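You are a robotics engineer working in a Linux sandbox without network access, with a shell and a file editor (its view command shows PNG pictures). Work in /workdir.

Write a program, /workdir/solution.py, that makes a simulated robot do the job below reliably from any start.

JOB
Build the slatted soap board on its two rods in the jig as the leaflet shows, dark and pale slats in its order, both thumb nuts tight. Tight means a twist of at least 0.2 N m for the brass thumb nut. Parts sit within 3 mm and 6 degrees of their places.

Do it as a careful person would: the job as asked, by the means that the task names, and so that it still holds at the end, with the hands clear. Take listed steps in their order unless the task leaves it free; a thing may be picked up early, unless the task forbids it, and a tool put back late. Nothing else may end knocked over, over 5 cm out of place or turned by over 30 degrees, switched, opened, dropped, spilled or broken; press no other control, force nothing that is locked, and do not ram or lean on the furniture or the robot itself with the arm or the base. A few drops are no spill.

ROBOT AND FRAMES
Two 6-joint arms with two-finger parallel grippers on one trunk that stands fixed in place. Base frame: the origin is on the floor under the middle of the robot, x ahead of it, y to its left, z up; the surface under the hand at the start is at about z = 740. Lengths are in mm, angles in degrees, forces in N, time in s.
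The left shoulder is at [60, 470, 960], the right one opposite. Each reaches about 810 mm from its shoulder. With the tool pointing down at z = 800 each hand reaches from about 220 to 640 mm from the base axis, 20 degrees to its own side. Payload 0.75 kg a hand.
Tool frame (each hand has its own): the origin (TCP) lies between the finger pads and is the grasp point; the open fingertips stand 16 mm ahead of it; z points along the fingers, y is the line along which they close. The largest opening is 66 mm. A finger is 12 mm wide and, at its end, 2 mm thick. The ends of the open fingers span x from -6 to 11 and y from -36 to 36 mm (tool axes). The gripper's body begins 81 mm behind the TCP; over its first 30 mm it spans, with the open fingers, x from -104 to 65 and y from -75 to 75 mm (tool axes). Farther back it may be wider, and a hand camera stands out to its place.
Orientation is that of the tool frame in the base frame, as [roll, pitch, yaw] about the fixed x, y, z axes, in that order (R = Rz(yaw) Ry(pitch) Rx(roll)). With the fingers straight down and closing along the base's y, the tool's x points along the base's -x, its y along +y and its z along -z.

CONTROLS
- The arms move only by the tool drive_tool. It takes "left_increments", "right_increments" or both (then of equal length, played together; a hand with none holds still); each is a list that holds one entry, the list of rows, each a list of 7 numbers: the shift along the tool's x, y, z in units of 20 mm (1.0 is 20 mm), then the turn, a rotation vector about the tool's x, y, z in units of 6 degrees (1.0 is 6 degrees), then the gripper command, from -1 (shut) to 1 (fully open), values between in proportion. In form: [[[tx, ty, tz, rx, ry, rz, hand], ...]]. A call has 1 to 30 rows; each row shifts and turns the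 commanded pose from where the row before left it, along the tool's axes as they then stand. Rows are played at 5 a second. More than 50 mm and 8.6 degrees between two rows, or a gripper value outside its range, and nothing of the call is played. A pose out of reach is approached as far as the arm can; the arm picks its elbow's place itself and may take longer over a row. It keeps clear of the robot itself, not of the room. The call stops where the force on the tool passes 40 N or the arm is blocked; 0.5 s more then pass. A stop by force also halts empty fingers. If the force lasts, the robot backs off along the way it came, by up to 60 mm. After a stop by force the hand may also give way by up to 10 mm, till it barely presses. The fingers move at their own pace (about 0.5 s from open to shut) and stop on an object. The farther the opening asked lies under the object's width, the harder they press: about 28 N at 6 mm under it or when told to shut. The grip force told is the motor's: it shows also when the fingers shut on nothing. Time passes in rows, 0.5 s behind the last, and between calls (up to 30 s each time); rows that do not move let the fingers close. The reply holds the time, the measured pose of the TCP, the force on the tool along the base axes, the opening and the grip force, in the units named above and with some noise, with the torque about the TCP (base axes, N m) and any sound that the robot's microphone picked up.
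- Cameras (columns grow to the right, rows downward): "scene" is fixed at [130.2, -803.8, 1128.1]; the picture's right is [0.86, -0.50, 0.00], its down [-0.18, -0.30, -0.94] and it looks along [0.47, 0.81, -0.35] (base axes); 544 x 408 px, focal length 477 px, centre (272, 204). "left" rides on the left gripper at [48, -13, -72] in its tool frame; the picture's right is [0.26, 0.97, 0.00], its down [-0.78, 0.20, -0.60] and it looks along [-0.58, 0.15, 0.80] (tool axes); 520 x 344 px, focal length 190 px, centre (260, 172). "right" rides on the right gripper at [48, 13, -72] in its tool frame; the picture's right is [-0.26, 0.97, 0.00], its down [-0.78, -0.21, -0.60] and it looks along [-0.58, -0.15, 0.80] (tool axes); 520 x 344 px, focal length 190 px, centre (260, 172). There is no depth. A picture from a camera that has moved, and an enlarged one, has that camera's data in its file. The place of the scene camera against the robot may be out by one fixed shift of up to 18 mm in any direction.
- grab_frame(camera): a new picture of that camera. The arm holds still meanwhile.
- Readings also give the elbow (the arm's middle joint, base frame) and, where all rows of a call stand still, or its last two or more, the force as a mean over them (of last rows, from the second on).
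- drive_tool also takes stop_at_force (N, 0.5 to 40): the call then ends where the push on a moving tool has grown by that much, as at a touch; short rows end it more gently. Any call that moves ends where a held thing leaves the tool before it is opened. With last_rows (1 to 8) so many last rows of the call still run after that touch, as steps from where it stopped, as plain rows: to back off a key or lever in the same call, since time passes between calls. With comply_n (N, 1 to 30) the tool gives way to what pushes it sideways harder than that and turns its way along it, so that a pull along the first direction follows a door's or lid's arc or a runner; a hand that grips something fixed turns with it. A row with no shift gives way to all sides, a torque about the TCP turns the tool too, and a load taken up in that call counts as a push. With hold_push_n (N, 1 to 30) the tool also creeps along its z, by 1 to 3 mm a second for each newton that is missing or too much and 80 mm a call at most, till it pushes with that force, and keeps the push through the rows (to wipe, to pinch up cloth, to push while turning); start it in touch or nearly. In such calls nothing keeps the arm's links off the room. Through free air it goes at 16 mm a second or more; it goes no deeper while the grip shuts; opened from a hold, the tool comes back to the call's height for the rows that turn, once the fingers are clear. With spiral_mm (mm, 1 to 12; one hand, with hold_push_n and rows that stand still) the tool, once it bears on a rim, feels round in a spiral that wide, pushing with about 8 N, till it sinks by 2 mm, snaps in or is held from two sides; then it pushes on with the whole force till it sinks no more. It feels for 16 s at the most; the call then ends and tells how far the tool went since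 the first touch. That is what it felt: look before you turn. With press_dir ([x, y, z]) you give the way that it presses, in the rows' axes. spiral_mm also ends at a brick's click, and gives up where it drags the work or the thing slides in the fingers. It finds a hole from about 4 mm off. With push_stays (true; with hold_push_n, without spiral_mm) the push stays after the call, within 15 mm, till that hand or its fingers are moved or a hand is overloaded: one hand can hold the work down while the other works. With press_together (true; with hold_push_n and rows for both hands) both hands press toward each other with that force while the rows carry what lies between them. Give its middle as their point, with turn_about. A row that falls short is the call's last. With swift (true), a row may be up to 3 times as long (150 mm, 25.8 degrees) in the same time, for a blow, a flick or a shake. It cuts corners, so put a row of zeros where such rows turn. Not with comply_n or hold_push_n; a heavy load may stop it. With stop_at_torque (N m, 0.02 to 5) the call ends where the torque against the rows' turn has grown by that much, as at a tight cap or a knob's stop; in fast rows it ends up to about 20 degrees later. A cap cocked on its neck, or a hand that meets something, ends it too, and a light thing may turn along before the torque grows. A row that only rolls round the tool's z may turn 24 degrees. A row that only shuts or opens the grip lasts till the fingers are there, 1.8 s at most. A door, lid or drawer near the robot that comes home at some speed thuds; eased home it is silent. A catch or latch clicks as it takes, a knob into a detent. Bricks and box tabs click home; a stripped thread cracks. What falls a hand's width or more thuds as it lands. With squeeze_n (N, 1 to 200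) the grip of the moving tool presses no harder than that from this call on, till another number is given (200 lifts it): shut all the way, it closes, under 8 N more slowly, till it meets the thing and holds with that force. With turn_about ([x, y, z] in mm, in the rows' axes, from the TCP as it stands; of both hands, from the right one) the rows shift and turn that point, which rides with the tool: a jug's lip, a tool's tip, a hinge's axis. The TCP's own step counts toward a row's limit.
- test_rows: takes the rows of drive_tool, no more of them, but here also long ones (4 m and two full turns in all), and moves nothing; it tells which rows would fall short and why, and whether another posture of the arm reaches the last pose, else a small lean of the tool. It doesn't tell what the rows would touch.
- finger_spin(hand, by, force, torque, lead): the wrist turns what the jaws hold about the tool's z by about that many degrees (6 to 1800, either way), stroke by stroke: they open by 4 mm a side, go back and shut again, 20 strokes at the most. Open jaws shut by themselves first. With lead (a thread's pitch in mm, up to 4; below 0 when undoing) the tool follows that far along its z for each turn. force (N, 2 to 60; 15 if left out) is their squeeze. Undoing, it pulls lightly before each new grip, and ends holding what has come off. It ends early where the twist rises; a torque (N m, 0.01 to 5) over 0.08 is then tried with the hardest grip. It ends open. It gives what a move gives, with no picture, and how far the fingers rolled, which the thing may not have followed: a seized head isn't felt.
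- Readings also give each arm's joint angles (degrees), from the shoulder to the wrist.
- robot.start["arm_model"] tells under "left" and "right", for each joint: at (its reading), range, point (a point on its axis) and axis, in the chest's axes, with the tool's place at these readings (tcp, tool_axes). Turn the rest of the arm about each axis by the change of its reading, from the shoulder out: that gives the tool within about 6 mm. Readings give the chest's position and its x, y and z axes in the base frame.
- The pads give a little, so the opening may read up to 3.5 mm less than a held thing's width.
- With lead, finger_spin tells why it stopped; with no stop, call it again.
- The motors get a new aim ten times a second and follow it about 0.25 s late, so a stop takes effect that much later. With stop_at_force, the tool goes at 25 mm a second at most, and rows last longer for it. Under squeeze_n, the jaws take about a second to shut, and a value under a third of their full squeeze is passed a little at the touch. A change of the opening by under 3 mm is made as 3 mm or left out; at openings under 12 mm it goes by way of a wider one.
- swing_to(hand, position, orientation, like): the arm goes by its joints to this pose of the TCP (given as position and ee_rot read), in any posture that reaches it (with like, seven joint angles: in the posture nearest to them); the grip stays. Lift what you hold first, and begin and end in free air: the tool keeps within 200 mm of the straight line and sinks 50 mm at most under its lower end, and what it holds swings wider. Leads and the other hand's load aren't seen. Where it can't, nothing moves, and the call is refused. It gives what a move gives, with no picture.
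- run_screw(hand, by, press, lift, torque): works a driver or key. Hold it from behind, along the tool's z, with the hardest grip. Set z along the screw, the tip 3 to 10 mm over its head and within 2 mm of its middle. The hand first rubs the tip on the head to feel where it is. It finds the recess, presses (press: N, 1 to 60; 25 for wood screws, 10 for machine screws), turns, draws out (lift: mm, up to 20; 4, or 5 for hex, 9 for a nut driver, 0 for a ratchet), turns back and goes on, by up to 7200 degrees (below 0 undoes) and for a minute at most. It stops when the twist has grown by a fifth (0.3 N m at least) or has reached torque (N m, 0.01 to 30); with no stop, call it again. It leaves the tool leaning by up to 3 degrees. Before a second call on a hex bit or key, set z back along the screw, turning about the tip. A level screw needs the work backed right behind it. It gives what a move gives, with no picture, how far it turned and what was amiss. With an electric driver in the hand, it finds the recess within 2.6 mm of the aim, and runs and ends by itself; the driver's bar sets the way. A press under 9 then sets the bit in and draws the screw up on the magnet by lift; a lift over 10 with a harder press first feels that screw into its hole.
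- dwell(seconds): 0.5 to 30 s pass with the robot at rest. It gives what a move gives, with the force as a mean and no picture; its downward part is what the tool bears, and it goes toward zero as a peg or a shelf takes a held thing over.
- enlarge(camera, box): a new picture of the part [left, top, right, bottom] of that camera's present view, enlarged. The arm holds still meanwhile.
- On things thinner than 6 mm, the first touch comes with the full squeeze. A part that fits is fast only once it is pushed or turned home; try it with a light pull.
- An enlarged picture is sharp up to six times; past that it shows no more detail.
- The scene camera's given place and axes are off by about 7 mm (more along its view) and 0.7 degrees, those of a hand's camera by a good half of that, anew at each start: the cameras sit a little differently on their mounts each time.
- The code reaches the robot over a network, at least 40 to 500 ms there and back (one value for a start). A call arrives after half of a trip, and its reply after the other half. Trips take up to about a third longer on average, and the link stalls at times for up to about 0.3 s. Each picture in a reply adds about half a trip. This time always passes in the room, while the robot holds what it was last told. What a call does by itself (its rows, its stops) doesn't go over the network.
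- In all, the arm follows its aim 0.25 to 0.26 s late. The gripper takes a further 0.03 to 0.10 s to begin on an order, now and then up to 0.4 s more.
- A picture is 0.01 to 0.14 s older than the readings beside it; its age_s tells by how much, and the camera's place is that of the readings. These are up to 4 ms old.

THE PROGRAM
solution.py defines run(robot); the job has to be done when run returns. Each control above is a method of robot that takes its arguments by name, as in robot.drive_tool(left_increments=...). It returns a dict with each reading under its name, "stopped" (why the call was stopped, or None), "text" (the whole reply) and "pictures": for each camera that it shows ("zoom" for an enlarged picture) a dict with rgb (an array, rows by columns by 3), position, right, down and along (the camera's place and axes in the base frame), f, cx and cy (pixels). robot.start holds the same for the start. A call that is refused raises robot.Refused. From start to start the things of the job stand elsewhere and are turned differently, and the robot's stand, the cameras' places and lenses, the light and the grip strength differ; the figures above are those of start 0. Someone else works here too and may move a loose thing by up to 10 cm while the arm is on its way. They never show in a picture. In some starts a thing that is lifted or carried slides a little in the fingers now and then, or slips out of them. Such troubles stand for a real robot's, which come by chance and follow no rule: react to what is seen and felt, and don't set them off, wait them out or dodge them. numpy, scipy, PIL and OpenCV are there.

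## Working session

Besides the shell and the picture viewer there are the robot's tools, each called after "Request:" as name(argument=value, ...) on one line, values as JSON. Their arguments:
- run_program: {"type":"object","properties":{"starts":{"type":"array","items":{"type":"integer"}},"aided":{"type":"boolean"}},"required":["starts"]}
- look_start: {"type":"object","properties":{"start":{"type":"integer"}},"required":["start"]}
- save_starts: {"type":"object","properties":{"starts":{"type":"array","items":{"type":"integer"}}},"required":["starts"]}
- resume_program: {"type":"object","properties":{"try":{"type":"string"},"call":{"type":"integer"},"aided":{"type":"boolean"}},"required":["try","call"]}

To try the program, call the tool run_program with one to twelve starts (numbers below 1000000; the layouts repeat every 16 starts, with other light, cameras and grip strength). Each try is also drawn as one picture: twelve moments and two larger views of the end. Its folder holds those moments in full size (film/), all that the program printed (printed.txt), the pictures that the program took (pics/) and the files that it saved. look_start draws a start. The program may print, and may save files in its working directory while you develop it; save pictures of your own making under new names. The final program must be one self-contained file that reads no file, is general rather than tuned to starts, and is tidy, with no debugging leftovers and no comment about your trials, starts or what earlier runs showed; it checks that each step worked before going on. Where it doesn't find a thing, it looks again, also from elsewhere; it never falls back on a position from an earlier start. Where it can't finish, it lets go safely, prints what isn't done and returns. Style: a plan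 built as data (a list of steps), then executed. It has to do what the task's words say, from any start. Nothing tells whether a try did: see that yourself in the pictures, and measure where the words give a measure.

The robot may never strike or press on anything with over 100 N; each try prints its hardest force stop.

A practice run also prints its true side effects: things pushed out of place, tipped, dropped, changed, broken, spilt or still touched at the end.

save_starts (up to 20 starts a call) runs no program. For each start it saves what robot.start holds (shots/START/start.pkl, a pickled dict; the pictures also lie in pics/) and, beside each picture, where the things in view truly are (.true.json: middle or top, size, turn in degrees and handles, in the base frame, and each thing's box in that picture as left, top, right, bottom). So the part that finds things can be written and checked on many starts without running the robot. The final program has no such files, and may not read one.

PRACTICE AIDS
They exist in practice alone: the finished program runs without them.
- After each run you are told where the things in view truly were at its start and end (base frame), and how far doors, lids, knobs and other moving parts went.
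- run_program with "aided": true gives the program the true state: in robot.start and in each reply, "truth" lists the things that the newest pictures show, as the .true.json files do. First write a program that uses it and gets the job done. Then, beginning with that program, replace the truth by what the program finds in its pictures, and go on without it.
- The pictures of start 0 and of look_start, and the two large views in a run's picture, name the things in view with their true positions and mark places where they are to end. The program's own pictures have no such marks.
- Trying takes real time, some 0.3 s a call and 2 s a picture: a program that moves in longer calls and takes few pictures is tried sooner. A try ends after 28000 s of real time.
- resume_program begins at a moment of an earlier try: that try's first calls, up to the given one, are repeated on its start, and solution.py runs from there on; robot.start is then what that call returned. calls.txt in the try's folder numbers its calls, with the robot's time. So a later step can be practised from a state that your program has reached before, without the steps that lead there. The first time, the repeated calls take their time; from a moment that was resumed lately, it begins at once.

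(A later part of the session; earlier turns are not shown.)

View /tmp/m0.png

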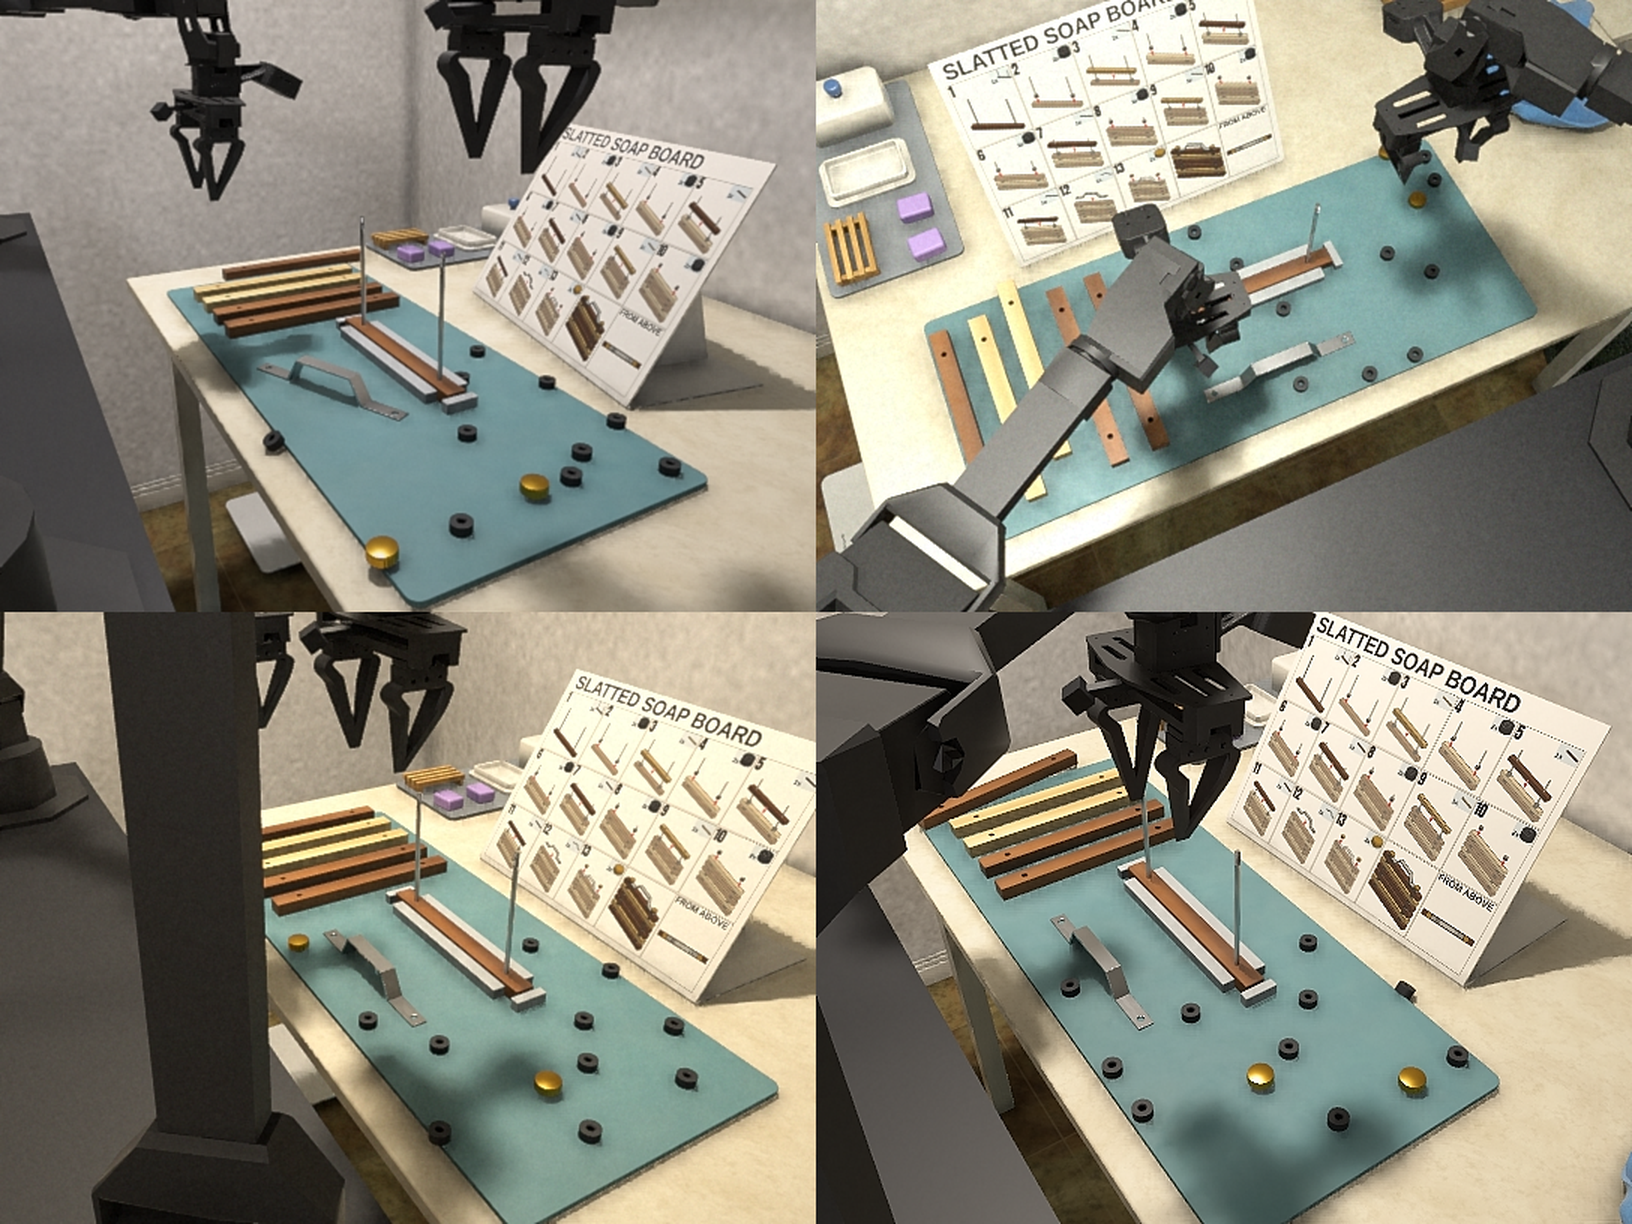

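View /tmp/m1.png

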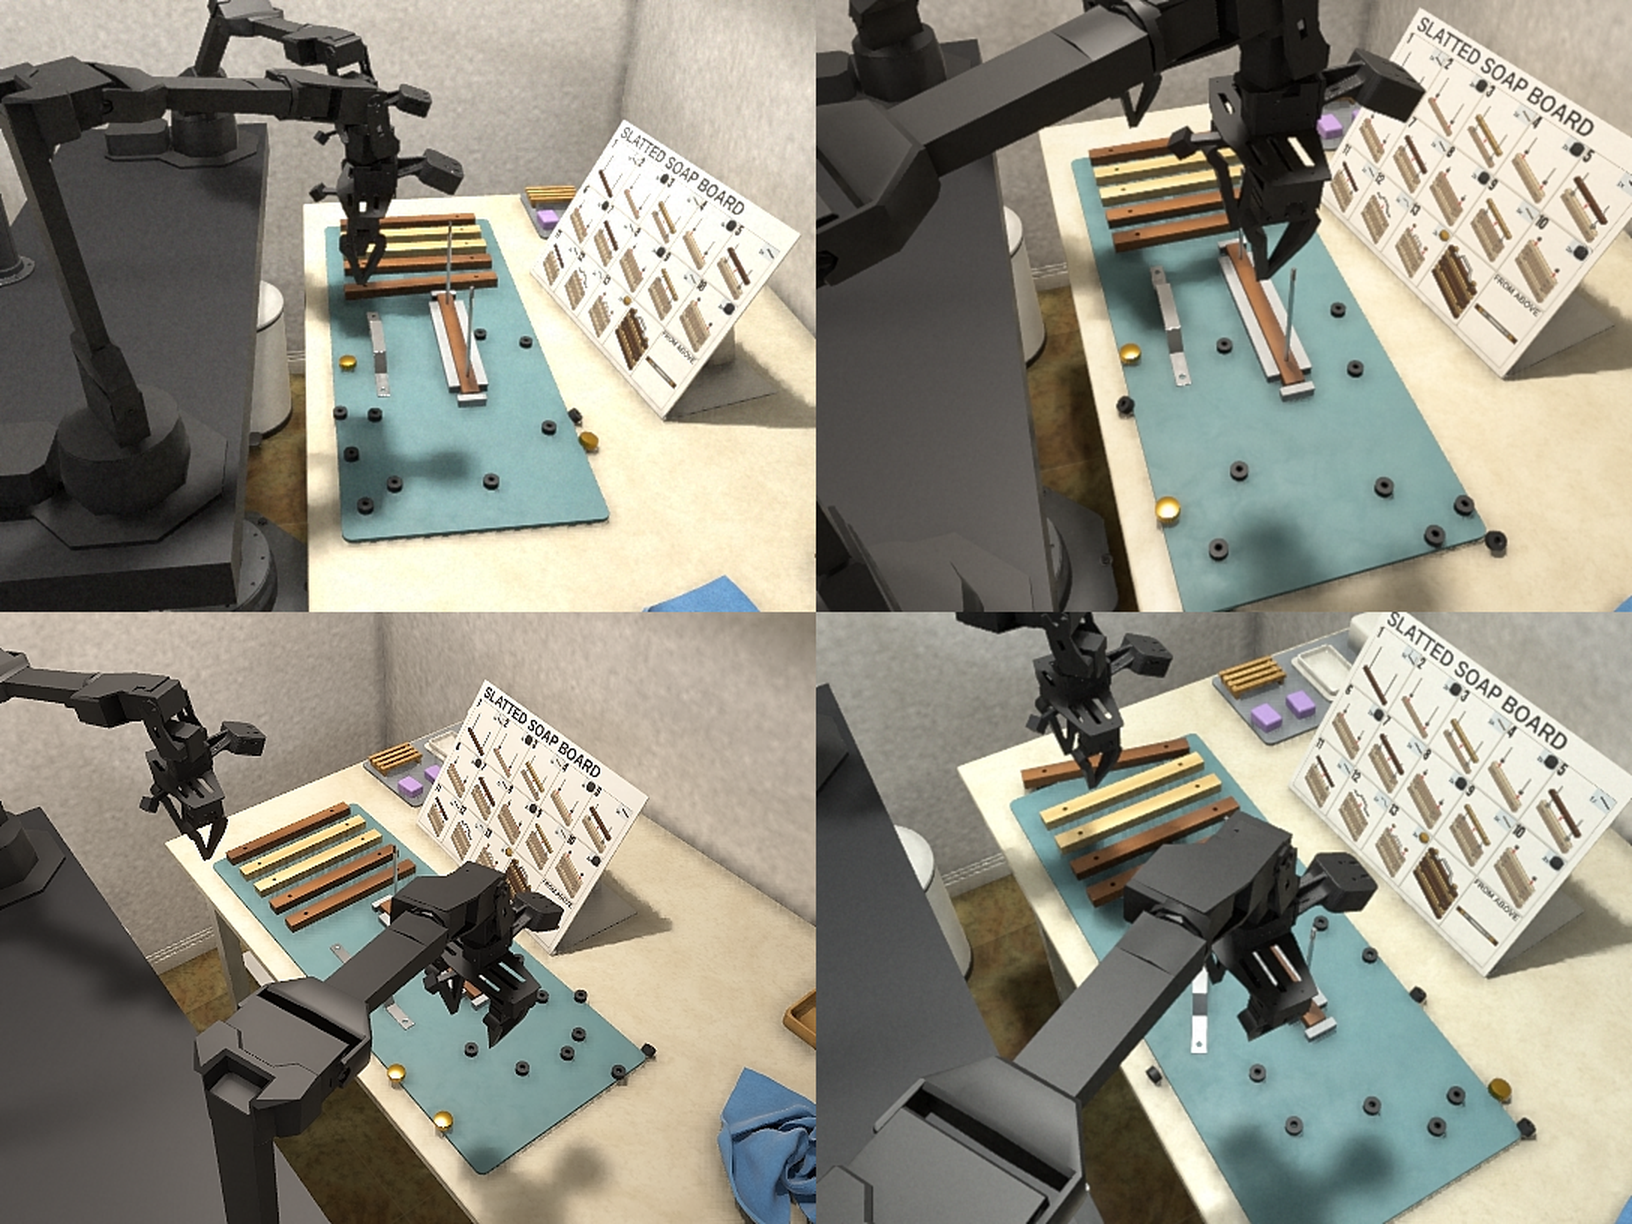

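View /tmp/m2.png

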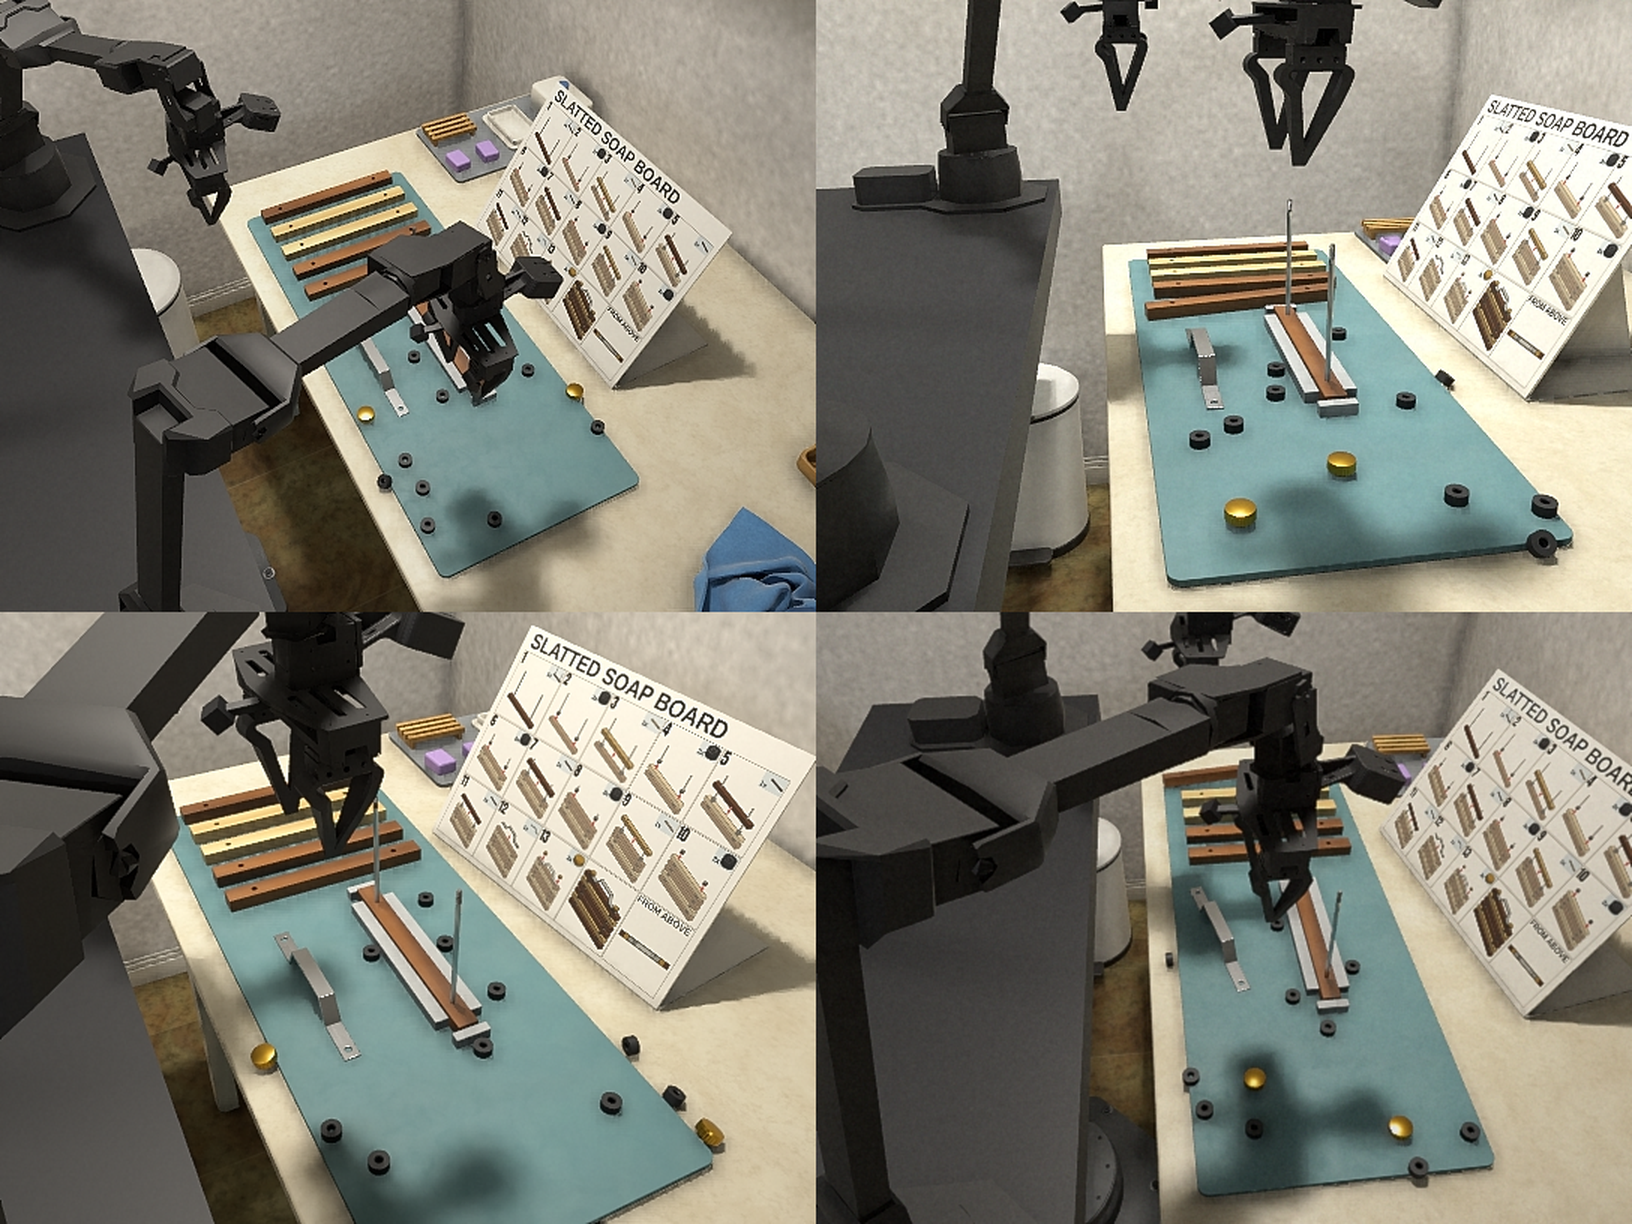

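View /tmp/m3.png

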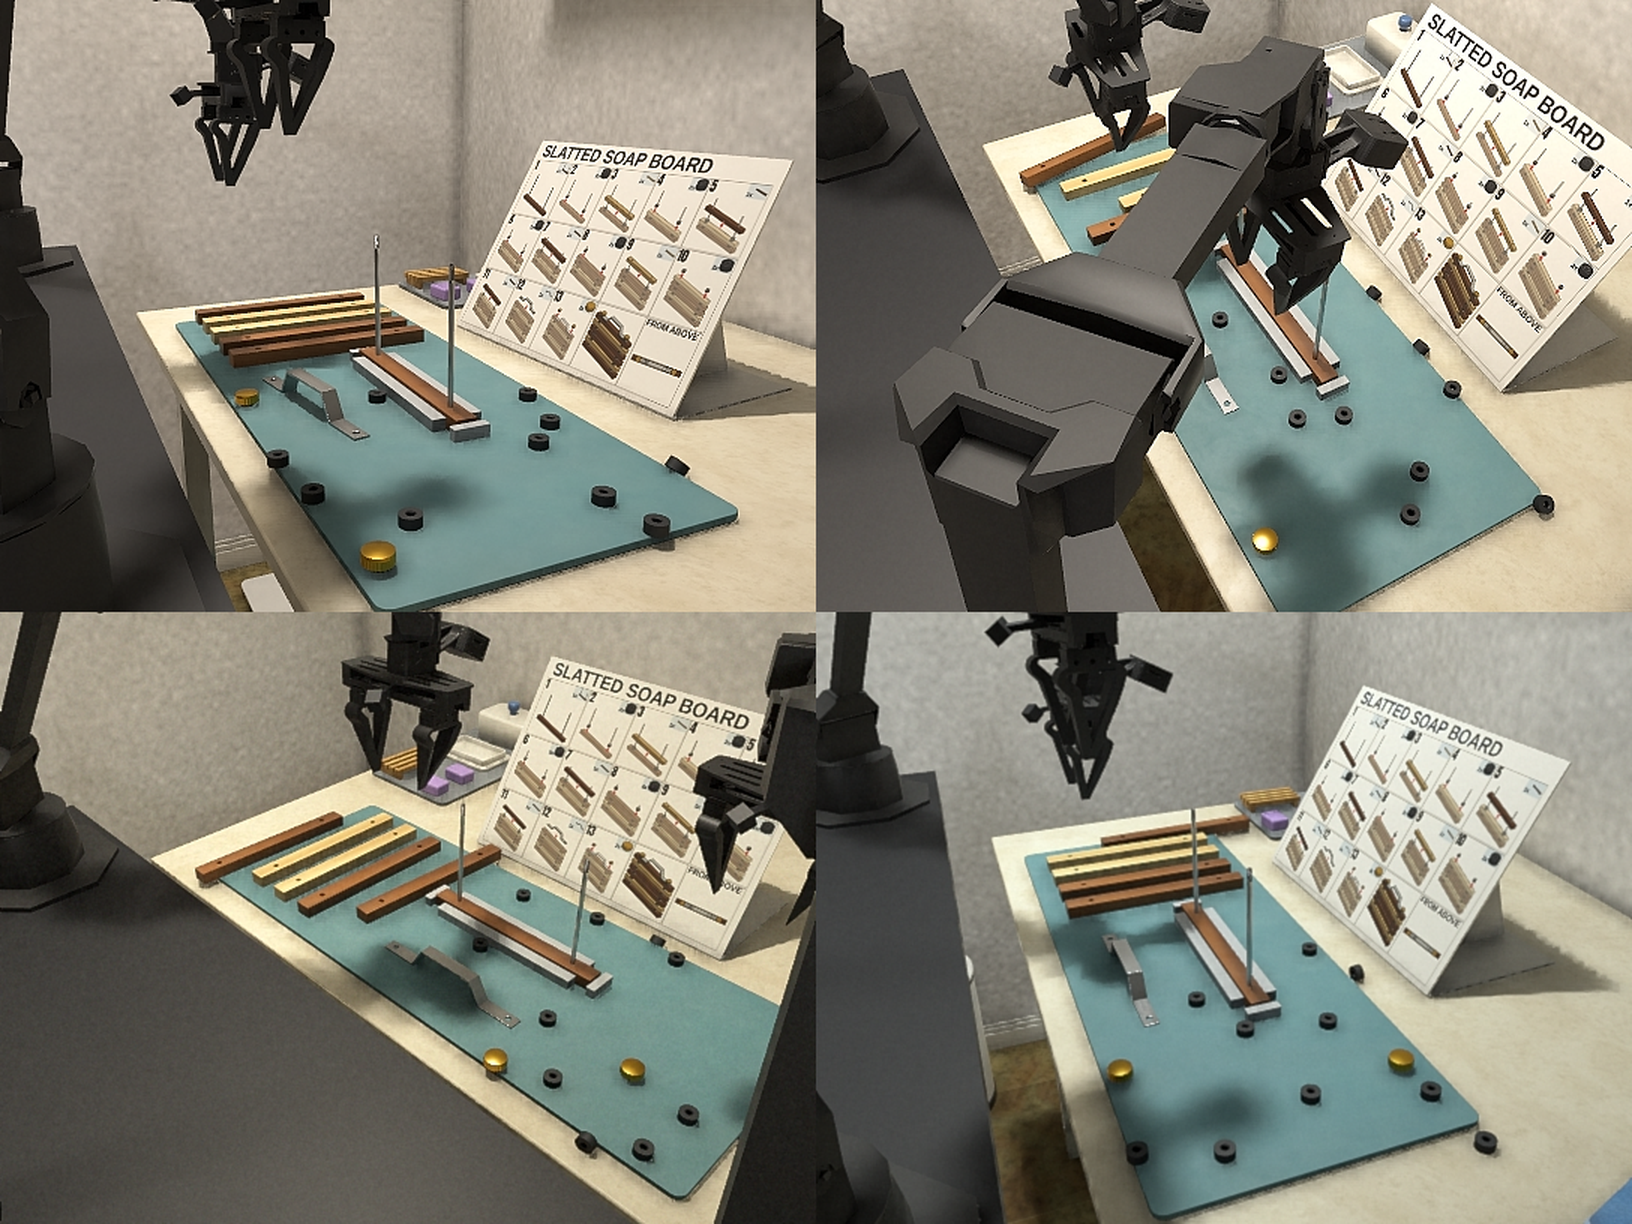

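```bash
cd /workdir; python3 -c "
import json,pickle
for s in range(16):
    d=pickle.load(open(f'shots/{s}/start.pkl','rb'))
    print('---',s,'L',d['left_position'],d['left_ee_rot'],'R',d['right_position'],d['right_ee_rot'],'chest',d['chest position'],d['chest axes'][0], 'cam',d['pictures']['scene']['position'],d['pictures']['scene']['f'],d['pictures']['left']['f'],d['pictures']['right']['f'])
    T={}
    for c in ('scene','left','right'):
        for t in json.load(open(f'shots/{s}/pics/000_{c}.true.json'))['things']:
            T[(t['name'],tuple(t['centre']))]=t
    for k in sorted(T):
        t=T[k]
        print('   ',t['name'][:10],[int(v) for v in t['centre']],int(t['yaw']),t['tilt'],end=';')
    print()
"
cat > solution.py <<'EOF'
def run(robot):
    print(robot.start.get('truth'))
    r=robot.enlarge(camera='scene', box=[290,70,530,270])
    r=robot.enlarge(camera='scene', box=[340,80,450,170])
    r=robot.enlarge(camera='scene', box=[420,90,530,180])
    r=robot.enlarge(camera='scene', box=[310,140,420,230])
    r=robot.enlarge(camera='scene', box=[380,170,490,260])
    r=robot.enlarge(camera='scene', box=[215,135,325,225])
    r=robot.enlarge(camera='scene', box=[240,200,350,290])
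    r=robot.enlarge(camera='scene', box=[165,220,275,310])
    r=robot.enlarge(camera='scene', box=[230,310,340,400])
    print(r['text'])
    print({k:v for k,v in r['pictures']['zoom'].items() if k!='rgb'}, r['pictures']['zoom']['rgb'].shape)
    print([m for m in dir(robot) if not m.startswith('_')])
EOF
```

```text
--- 0 L [349.1, 41.4, 966.0] [179.2, -0.6, 179.8] R [448.8, -394.5, 1055.6] [-179.8, -0.8, -179.9] chest [0.1, 0.0, 960.0] [1.0, 0.0, 0.0] cam [ 130.2 -803.8 1128.1] 476.6 190.2 190.2
    dark teak  [498, 85, 757] 0 0;    dark teak  [498, 139, 757] 0 0;    dark teak  [571, 348, 749] 1 0;    pale ash s [498, 193, 757] 0 0;    pale ash s [498, 247, 757] 0 0;    slat space [329, -202, 749] 120 28;    slat space [414, -408, 753] 113 0;    slat space [501, -290, 753] -94 0;    slat space [540, -399, 753] -97 0;    slat space [566, -183, 753] -103 0;    slat space [577, -373, 753] 122 0;    slat space [628, -128, 753] -8 0;    slat space [631, -432, 753] -103 0;    slat space [647, -240, 753] -4 0;    slat space [651, -345, 753] 11 0;    steel hang [421, -127, 763] 114 0;
--- 1 L [348.9, 47.4, 965.8] [179.1, -0.6, 179.8] R [405.7, -274.4, 1057.2] [-179.5, -0.8, -179.8] chest [-0.0, 0.1, 960.0] [1.0, 0.0, 0.0] cam [  43.3  128.2 1761.7] 549.4 190.2 190.2
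    dark teak  [448, 85, 757] 0 0;    dark teak  [448, 139, 757] 0 0;    dark teak  [448, 301, 757] 0 0;    pale ash s [448, 247, 757] 0 0;    pale ash s [485, 200, 757] 179 0;    slat space [301, -270, 753] 130 0;    slat space [301, -202, 753] -87 0;    slat space [324, -113, 753] -175 0;    slat space [401, -352, 753] 76 0;    slat space [431, -138, 753] 19 0;    slat space [451, -309, 753] -159 0;    slat space [518, -107, 753] -10 0;    slat space [532, -431, 753] 95 0;    slat space [574, -438, 753] 25 0;    slat space [590, -73, 753] 46 0;    steel hang [358, -100, 763] -90 0;
--- 2 L [282.4, 59.5, 1043.0] [179.2, -0.4, 179.8] R [316.3, -157.5, 1056.6] [-179.4, -0.4, -179.7] chest [-0.2, -0.2, 959.9] [1.0, 0.0004, 0.0] cam [   9.4 -693.  1264. ] 515.9 190.2 190.2
    dark teak  [448, 135, 757] 0 0;    dark teak  [448, 189, 757] 0 0;    dark teak  [448, 351, 757] 0 0;    pale ash s [448, 243, 757] 0 0;    pale ash s [448, 297, 757] 0 0;    slat space [291, -298, 753] -11 0;    slat space [312, -129, 753] -31 0;    slat space [355, -199, 753] -86 0;    slat space [405, -363, 753] -55 0;    slat space [465, -294, 753] 33 0;    slat space [507, -242, 753] -159 0;    slat space [531, -358, 753] -177 0;    slat space [552, -98, 753] -33 0;    slat space [582, -296, 753] 9 0;    slat space [598, -187, 753] 129 0;    steel hang [358, -50, 763] -90 0;
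--- 3 L [287.5, 24.3, 1043.6] [179.1, -0.4, 179.8] R [345.8, -234.5, 1065.4] [-179.5, -0.6, -179.9] chest [0.1, -0.1, 960.0] [1.0, 0.0004, 0.0] cam [ 104.9 -693.6 1384.5] 560.5 190.2 190.2
    dark teak  [415, 367, 757] -168 0;    dark teak  [448, 135, 757] 0 0;    dark teak  [448, 189, 757] 0 0;    pale ash s [448, 243, 757] 0 0;    pale ash s [448, 297, 757] 0 0;    slat space [301, -250, 753] -157 0;    slat space [302, -189, 753] -164 0;    slat space [317, -65, 753] -158 0;    slat space [404, -169, 753] -133 0;    slat space [444, -358, 753] -171 0;    slat space [458, -265, 753] 84 0;    slat space [517, -221, 753] 125 0;    slat space [573, -150, 753] -129 0;    slat space [589, -365, 753] -126 0;    slat space [614, -265, 750] 74 34;    steel hang [358, -50, 763] -90 0;
--- 4 L [351.2, 16.9, 965.3] [179.1, -0.6, 179.7] R [335.1, -291.5, 992.8] [-179.5, -0.6, -179.9] chest [-0.0, 0.0, 959.9] [1.0, 0.0, 0.0] cam [  272.1 -1160.   1502.2] 560.5 190.2 190.2
    dark teak  [445, 20, 757] -177 0;    dark teak  [448, 89, 757] 0 0;    dark teak  [448, 251, 757] 0 0;    pale ash s [448, 143, 757] 0 0;    pale ash s [448, 197, 757] 0 0;    slat space [295, -291, 753] -104 0;    slat space [306, -374, 753] 144 0;    slat space [318, -465, 753] 99 0;    slat space [342, -300, 753] 157 0;    slat space [356, -433, 753] 53 0;    slat space [475, -441, 753] 157 0;    slat space [519, -127, 753] 24 0;    slat space [571, -351, 753] 141 0;    slat space [585, -155, 753] -41 0;    slat space [614, -326, 750] 46 43;    steel hang [358, -150, 763] -90 0;
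--- 5 L [350.3, 33.8, 1012.0] [179.2, -0.6, 179.6] R [386.6, -325.0, 1085.9] [-179.7, -0.7, -180.0] chest [0.0, 0.1, 960.1] [1.0, 0.0, 0.0] cam [ 239.6 -784.5 1491.5] 525.3 190.2 190.2
    dark teak  [448, 85, 757] 0 0;    dark teak  [448, 139, 757] 0 0;    dark teak  [448, 301, 757] 0 0;    pale ash s [448, 193, 757] 0 0;    pale ash s [448, 247, 757] 0 0;    slat space [281, -196, 749] 125 34;    slat space [336, -403, 753] -145 0;    slat space [382, -321, 753] 115 0;    slat space [416, -142, 753] -160 0;    slat space [524, -382, 753] -11 0;    slat space [550, -448, 753] -8 0;    slat space [558, -221, 753] -111 0;    slat space [575, -122, 753] -141 0;    slat space [595, -425, 753] 98 0;    slat space [609, -468, 749] 92 31;    steel hang [360, -79, 763] -93 0;
--- 6 L [279.1, 73.4, 1060.2] [179.2, -0.4, 179.7] R [415.3, -343.1, 988.6] [-179.8, -0.8, -179.9] chest [-0.0, -0.0, 960.0] [1.0, 0.0, 0.0] cam [ -23.8 -793.6 1768.9] 560.5 190.2 190.2
    brass thum [390, -217, 755] -131 0;    brass thum [396, -319, 755] 104 0;    dark teak  [548, 135, 757] 0 0;    dark teak  [548, 189, 757] 0 0;    dark teak  [548, 351, 757] 0 0;    pale ash s [548, 243, 757] 0 0;    pale ash s [548, 297, 757] 0 0;    slat space [504, -247, 753] -162 0;    slat space [542, -317, 753] 115 0;    slat space [613, -336, 753] -17 0;    slat space [649, -404, 753] 151 0;    slat space [651, -321, 753] -120 0;    slat space [657, -234, 753] -58 0;    slat space [706, -269, 753] -6 0;    slat space [716, -401, 749] 47 34;    steel hang [458, -50, 763] -90 0;
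--- 7 L [399.9, 113.9, 966.0] [179.4, -0.8, 179.7] R [382.7, -276.2, 1008.1] [-179.5, -0.7, -179.9] chest [0.0, 0.0, 960.0] [1.0, 0.0, 0.0] cam [ 182.4 -606.  1653.3] 560.5 190.2 190.2
    dark teak  [498, 85, 757] 0 0;    dark teak  [498, 139, 757] 0 0;    dark teak  [500, 314, 757] 167 0;    pale ash s [498, 193, 757] 0 0;    pale ash s [498, 247, 757] 0 0;    slat space [326, -187, 749] 102 90;    slat space [432, -247, 753] 89 0;    slat space [434, -323, 753] -118 0;    slat space [525, -347, 753] -34 0;    slat space [574, -404, 753] -94 0;    slat space [617, -385, 753] 56 0;    slat space [618, -102, 753] 117 0;    slat space [645, -176, 753] 173 0;    slat space [663, -454, 750] 29 38;    slat space [665, -253, 749] -2 34;    steel hang [439, -96, 763] -120 0;
--- 8 L [285.3, 38.2, 1054.7] [179.2, -0.6, 179.7] R [476.9, -343.4, 1000.5] [-179.8, -0.8, -179.9] chest [-0.0, 0.0, 960.0] [1.0, 0.0, 0.0] cam [ 144.1 -856.7 1809.4] 560.5 190.2 190.2
    dark teak  [548, 85, 757] 0 0;    dark teak  [548, 139, 757] 0 0;    dark teak  [548, 301, 757] 0 0;    pale ash s [548, 193, 757] 0 0;    pale ash s [548, 247, 757] 0 0;    slat space [382, -297, 750] -176 43;    slat space [405, -386, 753] 80 0;    slat space [423, -281, 753] -39 0;    slat space [425, -332, 753] -40 0;    slat space [490, -419, 753] 29 0;    slat space [520, -117, 753] -94 0;    slat space [524, -205, 753] -51 0;    slat space [649, -77, 753] 89 0;    slat space [666, -222, 753] 9 0;    slat space [701, -359, 753] -148 0;    steel hang [458, -100, 763] -90 0;
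--- 9 L [285.7, 37.9, 1046.0] [179.2, -0.5, 179.7] R [408.5, -266.4, 1040.2] [-179.5, -0.8, -179.8] chest [0.0, 0.0, 959.9] [1.0, 0.0, 0.0] cam [ 253.1 -894.6 1152.1] 545.0 190.2 190.2
    dark teak  [432, 126, 757] 7 0;    dark teak  [448, 189, 757] 0 0;    dark teak  [448, 351, 757] 0 0;    pale ash s [448, 243, 757] 0 0;    pale ash s [448, 297, 757] 0 0;    slat space [334, -222, 753] -2 0;    slat space [370, -199, 753] 171 0;    slat space [424, -140, 753] 146 0;    slat space [436, -84, 753] 126 0;    slat space [532, 3, 753] -177 0;    slat space [534, -348, 753] -118 0;    slat space [552, -179, 753] 119 0;    slat space [574, -415, 750] 3 41;    slat space [598, -374, 753] -74 0;    slat space [614, -130, 750] 46 35;    steel hang [358, -50, 763] -90 0;
--- 10 L [277.1, 81.3, 1087.7] [179.2, -0.5, 179.9] R [316.5, -156.4, 1075.4] [-179.3, -0.4, -179.7] chest [0.0, -0.2, 960.0] [1.0, 0.0004, 0.0] cam [ 135.8 -651.2 1406.8] 560.5 190.2 190.2
    dark teak  [448, 185, 757] 0 0;    dark teak  [448, 239, 757] 0 0;    dark teak  [448, 401, 757] 0 0;    pale ash s [448, 293, 757] 0 0;    pale ash s [448, 347, 757] 0 0;    slat space [304, -182, 753] 32 0;    slat space [329, -232, 753] 54 0;    slat space [439, 26, 753] -103 0;    slat space [481, -155, 753] -171 0;    slat space [523, 4, 753] -65 0;    slat space [536, -90, 753] 0 0;    slat space [541, 88, 753] 56 0;    slat space [555, -269, 753] -134 0;    slat space [619, -286, 748] -132 25;    slat space [621, -215, 749] 80 90;    steel hang [358, 0, 763] -90 0;
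--- 11 L [335.8, 108.3, 1042.5] [179.2, -0.6, 179.9] R [376.1, -179.1, 1004.2] [-179.5, -0.7, -179.8] chest [0.1, -0.1, 959.8] [1.0, 0.0, 0.0] cam [ 283.5 -686.6 1460. ] 464.6 190.2 190.2
    dark teak  [417, 428, 756] 10 11;    dark teak  [448, 185, 757] 0 0;    dark teak  [448, 239, 757] 0 0;    pale ash s [448, 293, 757] 0 0;    pale ash s [448, 347, 757] 0 0;    slat space [276, -27, 749] -87 90;    slat space [291, -220, 753] -86 0;    slat space [303, -265, 753] 8 0;    slat space [355, -294, 753] 84 0;    slat space [431, -113, 753] -27 0;    slat space [433, 21, 753] -102 0;    slat space [465, -168, 753] -176 0;    slat space [520, -357, 753] -91 0;    slat space [520, -71, 753] -41 0;    slat space [589, -323, 753] -56 0;    steel hang [347, 12, 763] 103 0;
--- 12 L [327.9, 130.2, 989.4] [179.4, -0.5, 179.8] R [312.1, -165.4, 1062.0] [-179.3, -0.5, -179.8] chest [0.0, 0.2, 960.1] [1.0, 0.0, 0.0] cam [  94.9 -851.7 1079. ] 557.1 190.2 190.2
    dark teak  [448, 135, 757] 0 0;    dark teak  [448, 189, 757] 0 0;    dark teak  [448, 351, 757] 0 0;    pale ash s [448, 243, 757] 0 0;    pale ash s [448, 297, 757] 0 0;    slat space [291, -163, 753] -144 0;    slat space [298, -242, 753] 11 0;    slat space [354, -315, 753] -161 0;    slat space [435, -54, 753] 64 0;    slat space [514, -349, 753] -37 0;    slat space [521, -405, 753] 158 0;    slat space [527, -233, 753] 129 0;    slat space [565, -196, 753] 155 0;    slat space [587, -120, 753] 84 0;    slat space [613, -326, 750] 80 42;    steel hang [364, -39, 763] 99 0;
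--- 13 L [338.0, 100.2, 997.6] [179.3, -0.5, 179.8] R [362.8, -206.1, 1023.1] [-179.4, -0.6, -179.9] chest [-0.1, 0.0, 959.9] [1.0, 0.0, 0.0] cam [  91.7 -627.  1541.6] 532.3 190.2 190.2
    dark teak  [401, 374, 756] -167 10;    dark teak  [448, 135, 757] 0 0;    dark teak  [448, 189, 757] 0 0;    pale ash s [448, 297, 757] 0 0;    pale ash s [512, 228, 757] -179 0;    slat space [410, -28, 753] -174 0;    slat space [419, -203, 753] 66 0;    slat space [432, -139, 753] -100 0;    slat space [462, -361, 753] -3 0;    slat space [469, -224, 753] 16 0;    slat space [502, -324, 753] 17 0;    slat space [597, -417, 749] -38 35;    slat space [604, -253, 753] 101 0;    slat space [613, -182, 750] -157 43;    slat space [613, -79, 750] -116 39;    steel hang [358, -50, 763] -90 0;
--- 14 L [346.3, 63.7, 1015.2] [179.2, -0.6, 179.7] R [433.2, -295.9, 988.9] [-179.6, -0.8, -179.8] chest [-0.1, 0.2, 960.2] [1.0, 0.0, 0.0] cam [-176.5 -509.9 1374. ] 525.7 190.2 190.2
    dark teak  [393, 411, 757] 179 0;    dark teak  [448, 239, 757] 0 0;    dark teak  [497, 165, 757] -3 0;    pale ash s [448, 293, 757] 0 0;    pale ash s [448, 347, 757] 0 0;    slat space [279, -261, 749] -85 90;    slat space [308, -306, 753] -102 0;    slat space [319, -189, 753] -96 0;    slat space [377, -314, 753] -71 0;    slat space [389, -128, 753] -88 0;    slat space [437, 19, 753] 164 0;    slat space [567, 54, 753] 52 0;    slat space [592, -173, 753] -36 0;    slat space [594, -52, 753] 90 0;    slat space [613, -134, 750] 144 43;    steel hang [358, 0, 763] -90 0;
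--- 15 L [346.7, 60.4, 966.6] [179.3, -0.5, 179.9] R [299.6, -187.0, 1089.7] [-179.5, -0.4, -179.9] chest [0.1, 0.1, 960.0] [1.0, 0.0, 0.0] cam [ 184.9 -840.2 1278.8] 524.6 190.2 190.2
    dark teak  [448, 135, 757] 0 0;    dark teak  [448, 189, 757] 0 0;    dark teak  [544, 346, 757] 2 0;    pale ash s [448, 243, 757] 0 0;    pale ash s [448, 297, 757] 0 0;    slat space [293, -340, 753] 72 0;    slat space [366, -366, 753] -156 0;    slat space [418, -133, 753] 158 0;    slat space [449, -206, 753] 179 0;    slat space [469, -326, 753] 1 0;    slat space [539, -225, 753] 109 0;    slat space [579, -364, 753] -10 0;    slat space [587, -79, 753] 76 0;    slat space [592, -433, 745] 138 0;    slat space [619, -144, 749] -87 90;    steel hang [358, -50, 763] -90 0;
```

Request:
run_program(starts=[0], aided=true)

```text
start 0: the program ran to its end; ended at 2 s after 9 calls; force stops 0; side effects: none; picture: runs/002_start0/film.png
truly, at the start (base frame, mm): slat spacer middle [566.0, -183.0, 753.0], turned -103.0 degrees; slat spacer middle [631.0, -432.0, 753.0], turned -103.0 degrees; pale ash slat middle [498.0, 193.0, 757.0], turned 0.0 degrees; slat spacer middle [414.0, -408.0, 753.0], turned 113.0 degrees; slat spacer middle [647.0, -240.0, 753.0], turned -4.0 degrees; dark teak slat middle [498.0, 85.0, 757.0], turned 0.0 degrees; slat spacer middle [329.0, -202.0, 749.0], turned 120.0 degrees; slat spacer middle [651.0, -345.0, 753.0], turned 11.0 degrees; dark teak slat middle [571.0, 348.0, 749.0], turned 1.0 degrees; slat spacer middle [501.0, -290.0, 753.0], turned -94.0 degrees; slat spacer middle [540.0, -399.0, 753.0], turned -97.0 degrees; pale ash slat middle [498.0, 247.0, 757.0], turned 0.0 degrees; slat spacer middle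 [577.0, -373.0, 753.0], turned 122.0 degrees; slat spacer middle [628.0, -128.0, 753.0], turned -8.0 degrees; dark teak slat middle [498.0, 139.0, 757.0], turned 0.0 degrees; steel hanging handle middle [421.0, -127.0, 763.0], turned 114.0 degrees
truly, at the end (base frame, mm): slat spacer middle [566.0, -183.0, 753.0], turned -103.0 degrees; slat spacer middle [631.0, -432.0, 753.0], turned -103.0 degrees; pale ash slat middle [498.0, 193.0, 757.0], turned 0.0 degrees; slat spacer middle [414.0, -408.0, 753.0], turned 113.0 degrees; slat spacer middle [647.0, -240.0, 753.0], turned -4.0 degrees; dark teak slat middle [498.0, 85.0, 757.0], turned 0.0 degrees; slat spacer middle [329.0, -202.0, 749.0], turned 120.0 degrees; slat spacer middle [651.0, -345.0, 753.0], turned 11.0 degrees; dark teak slat middle [571.0, 348.0, 749.0], turned 1.0 degrees; slat spacer middle [501.0, -290.0, 753.0], turned -94.0 degrees; slat spacer middle [540.0, -399.0, 753.0], turned -97.0 degrees; pale ash slat middle [498.0, 247.0, 757.0], turned 0.0 degrees; slat spacer middle [577.0, -373.0, 753.0], turned 122.0 degrees; slat spacer middle [628.0, -128.0, 753.0], turned -8.0 degrees; dark teak slat middle [498.0, 139.0, 757.0], turned 0.0 degrees; steel hanging handle middle [421.0, -127.0, 763.0], turned 114.0 degrees
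'tilt': 0, 'foot_top_z': [748.0, 758.0]}, {'name': 'slat spacer', 'centre': [631.0, -432.0, 753.0], 'size': [18.0, 18.0, 10.0], 'yaw': -103.0, 'tilt': 0, 'foot_top_z': [748.0, 758.0]}, {'name': 'pale ash slat', 'centre': [498.0, 193.0, 757.0], 'size': [260.0, 24.0, 18.0], 'yaw': 0.0, 'tilt': 0, 'foot_top_z': [748.0, 766.0]}, {'name': 'slat spacer', 'centre': [414.0, -408.0, 753.0], 'size': [18.0, 18.0, 10.0], 'yaw': 113.0, 'tilt': 0, 'foot_top_z': [748.0, 758.0]}, {'name': 'slat spacer', 'centre': [647.0, -240.0, 753.0], 'size': [18.0, 18.0, 10.0], 'yaw': -4.0, 'tilt': 0, 'foot_top_z': [748.0, 758.0]}, {'name': 'dark teak slat', 'centre': [498.0, 85.0, 757.0], 'size': [260.0, 24.0, 18.0], 'yaw': 0.0, 'tilt': 0, 'foot_top_z': [748.0, 766.0]}, {'name': 'slat spacer', 'centre': [329.0, -202.0, 749.0], 'size': [18.0, 18.0, 10.0], 'yaw': 120.0, 'tilt': 28, 'foot_top_z': [739.0, 759.0]}, {'name': 'slat spacer', 'centre': [651.0, -345.0, 753.0], 'size': [18.0, 18.0, 10.0], 'yaw': 11.0, 'tilt': 0, 'foot_top_z': [748.0, 758.0]}, {'name': 'dark teak slat', 'centre': [571.0, 348.0, 749.0], 'size': [260.0, 24.0, 18.0], 'yaw': 1.0, 'tilt': 0, 'foot_top_z': [740.0, 758.0]}, {'name': 'slat spacer', 'centre': [501.0, -290.0, 753.0], 'size': [18.0, 18.0, 10.0], 'yaw': -94.0, 'tilt': 0, 'foot_top_z': [748.0, 758.0]}, {'name': 'slat spacer', 'centre': [540.0, -399.0, 753.0], 'size': [18.0, 18.0, 10.0], 'yaw': -97.0, 'tilt': 0, 'foot_top_z': [748.0, 758.0]}, {'name': 'pale ash slat', 'centre': [498.0, 247.0, 757.0], 'size': [260.0, 24.0, 18.0], 'yaw': 0.0, 'tilt': 0, 'foot_top_z': [748.0, 766.0]}, {'name': 'slat spacer', 'centre': [577.0, -373.0, 753.0], 'size': [18.0, 18.0, 10.0], 'yaw': 122.0, 'tilt': 0, 'foot_top_z': [748.0, 758.0]}, {'name': 'slat spacer', 'centre': [628.0, -128.0, 753.0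], 'size': [18.0, 18.0, 10.0], 'yaw': -8.0, 'tilt': 0, 'foot_top_z': [748.0, 758.0]}, {'name': 'dark teak slat', 'centre': [498.0, 139.0, 757.0], 'size': [260.0, 24.0, 18.0], 'yaw': 0.0, 'tilt': 0, 'foot_top_z': [748.0, 766.0]}, {'name': 'steel hanging handle', 'centre': [421.0, -127.0, 763.0], 'size': [214.0, 18.0, 31.0], 'yaw': 114.0, 'tilt': 0, 'foot_top_z': [748.0, 779.0]}]
4.53 times; it has an f, cx and cy of its own
{'position': array([ 130.2, -803.8, 1128.1]), 'right': array([ 0.8646, -0.5025,  0.    ]), 'down': array([-0.1763, -0.3033, -0.9364]), 'along': array([ 0.4705,  0.8096, -0.3508]), 'f': 2160.6, 'cx': 213.1, 'cy': -480.5, 'age_s': 0.039} (408, 544, 3)
['Refused', 'start']
```

Request:
look_start(start=3)

```text
time_s: 0.0
left_position: [287.5, 24.3, 1043.6]
left_ee_rot: [179.1, -0.4, 179.8]
left_contact_force: [-0.9, 0.8, -0.6]
left_wrist_torque: [-0.08, -0.02, -0.01]
left_opening: 65.9
left_gripper_force: 0.1
left_joint angles: [63.0, 32.2, 0.0, 46.0, 0.0, 102.8, 62.7]
left_elbow: [155.0, 283.0, 1182.1]
right_position: [345.8, -234.5, 1065.4]
right_ee_rot: [-179.5, -0.6, -179.9]
right_contact_force: [0.0, -0.2, 0.2]
right_wrist_torque: [-0.05, 0.02, 0.0]
right_opening: 65.9
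right_gripper_force: 0.0
right_joint angles: [39.5, 2.6, 0.0, 85.9, 0.0, 92.3, 39.3]
right_elbow: [116.2, -424.1, 1257.1]
chest position: [0.1, -0.1, 960.0]
chest axes: [[1.0, 0.0004, 0.0], [-0.0004, 1.0, 0.0], [0.0, 0.0, 1.0]]
pictures: runs/003_start3/pics/000_scene.png, runs/003_start3/pics/000_right.png, runs/003_start3/pics/000_left.png
```

```bash
cd /workdir; ls -R runs/002_start0; cat runs/002_start0/calls.txt; python3 -c "
from PIL import Image
import glob
fs=sorted(glob.glob('runs/002_start0/pics/*zoom.png'))
print(fs)
W=Image.new('RGB',(544*3,408*3))
for i,f in enumerate(fs): W.paste(Image.open(f),(544*(i%3),408*(i//3)))
W.save('/tmp/a.png')
"
```

```text
runs/002_start0:
calls.txt
film
film.png
pics
printed.txt
solution.py

runs/002_start0/film:
00_0s.png
01_0s.png
02_0s.png
03_0s.png
04_0s.png
05_0s.png
06_2s.png
07_2s.png
08_2s.png
09_2s.png
10_2s.png
11_2s.png

runs/002_start0/pics:
000_left.json
000_left.png
000_right.json
000_right.png
000_scene.json
000_scene.png
001_zoom.json
001_zoom.png
002_zoom.json
002_zoom.png
003_zoom.json
003_zoom.png
004_zoom.json
004_zoom.png
005_zoom.json
005_zoom.png
006_zoom.json
006_zoom.png
007_zoom.json
007_zoom.png
008_zoom.json
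008_zoom.png
009_zoom.json
009_zoom.png
1 0.1 s enlarge
2 0.4 s enlarge
3 0.6 s enlarge
4 0.9 s enlarge
5 1.2 s enlarge
6 1.5 s enlarge
7 1.7 s enlarge
8 2.0 s enlarge
9 2.3 s enlarge
['runs/002_start0/pics/001_zoom.png', 'runs/002_start0/pics/002_zoom.png', 'runs/002_start0/pics/003_zoom.png', 'runs/002_start0/pics/004_zoom.png', 'runs/002_start0/pics/005_zoom.png', 'runs/002_start0/pics/006_zoom.png', 'runs/002_start0/pics/007_zoom.png', 'runs/002_start0/pics/008_zoom.png', 'runs/002_start0/pics/009_zoom.png']
```

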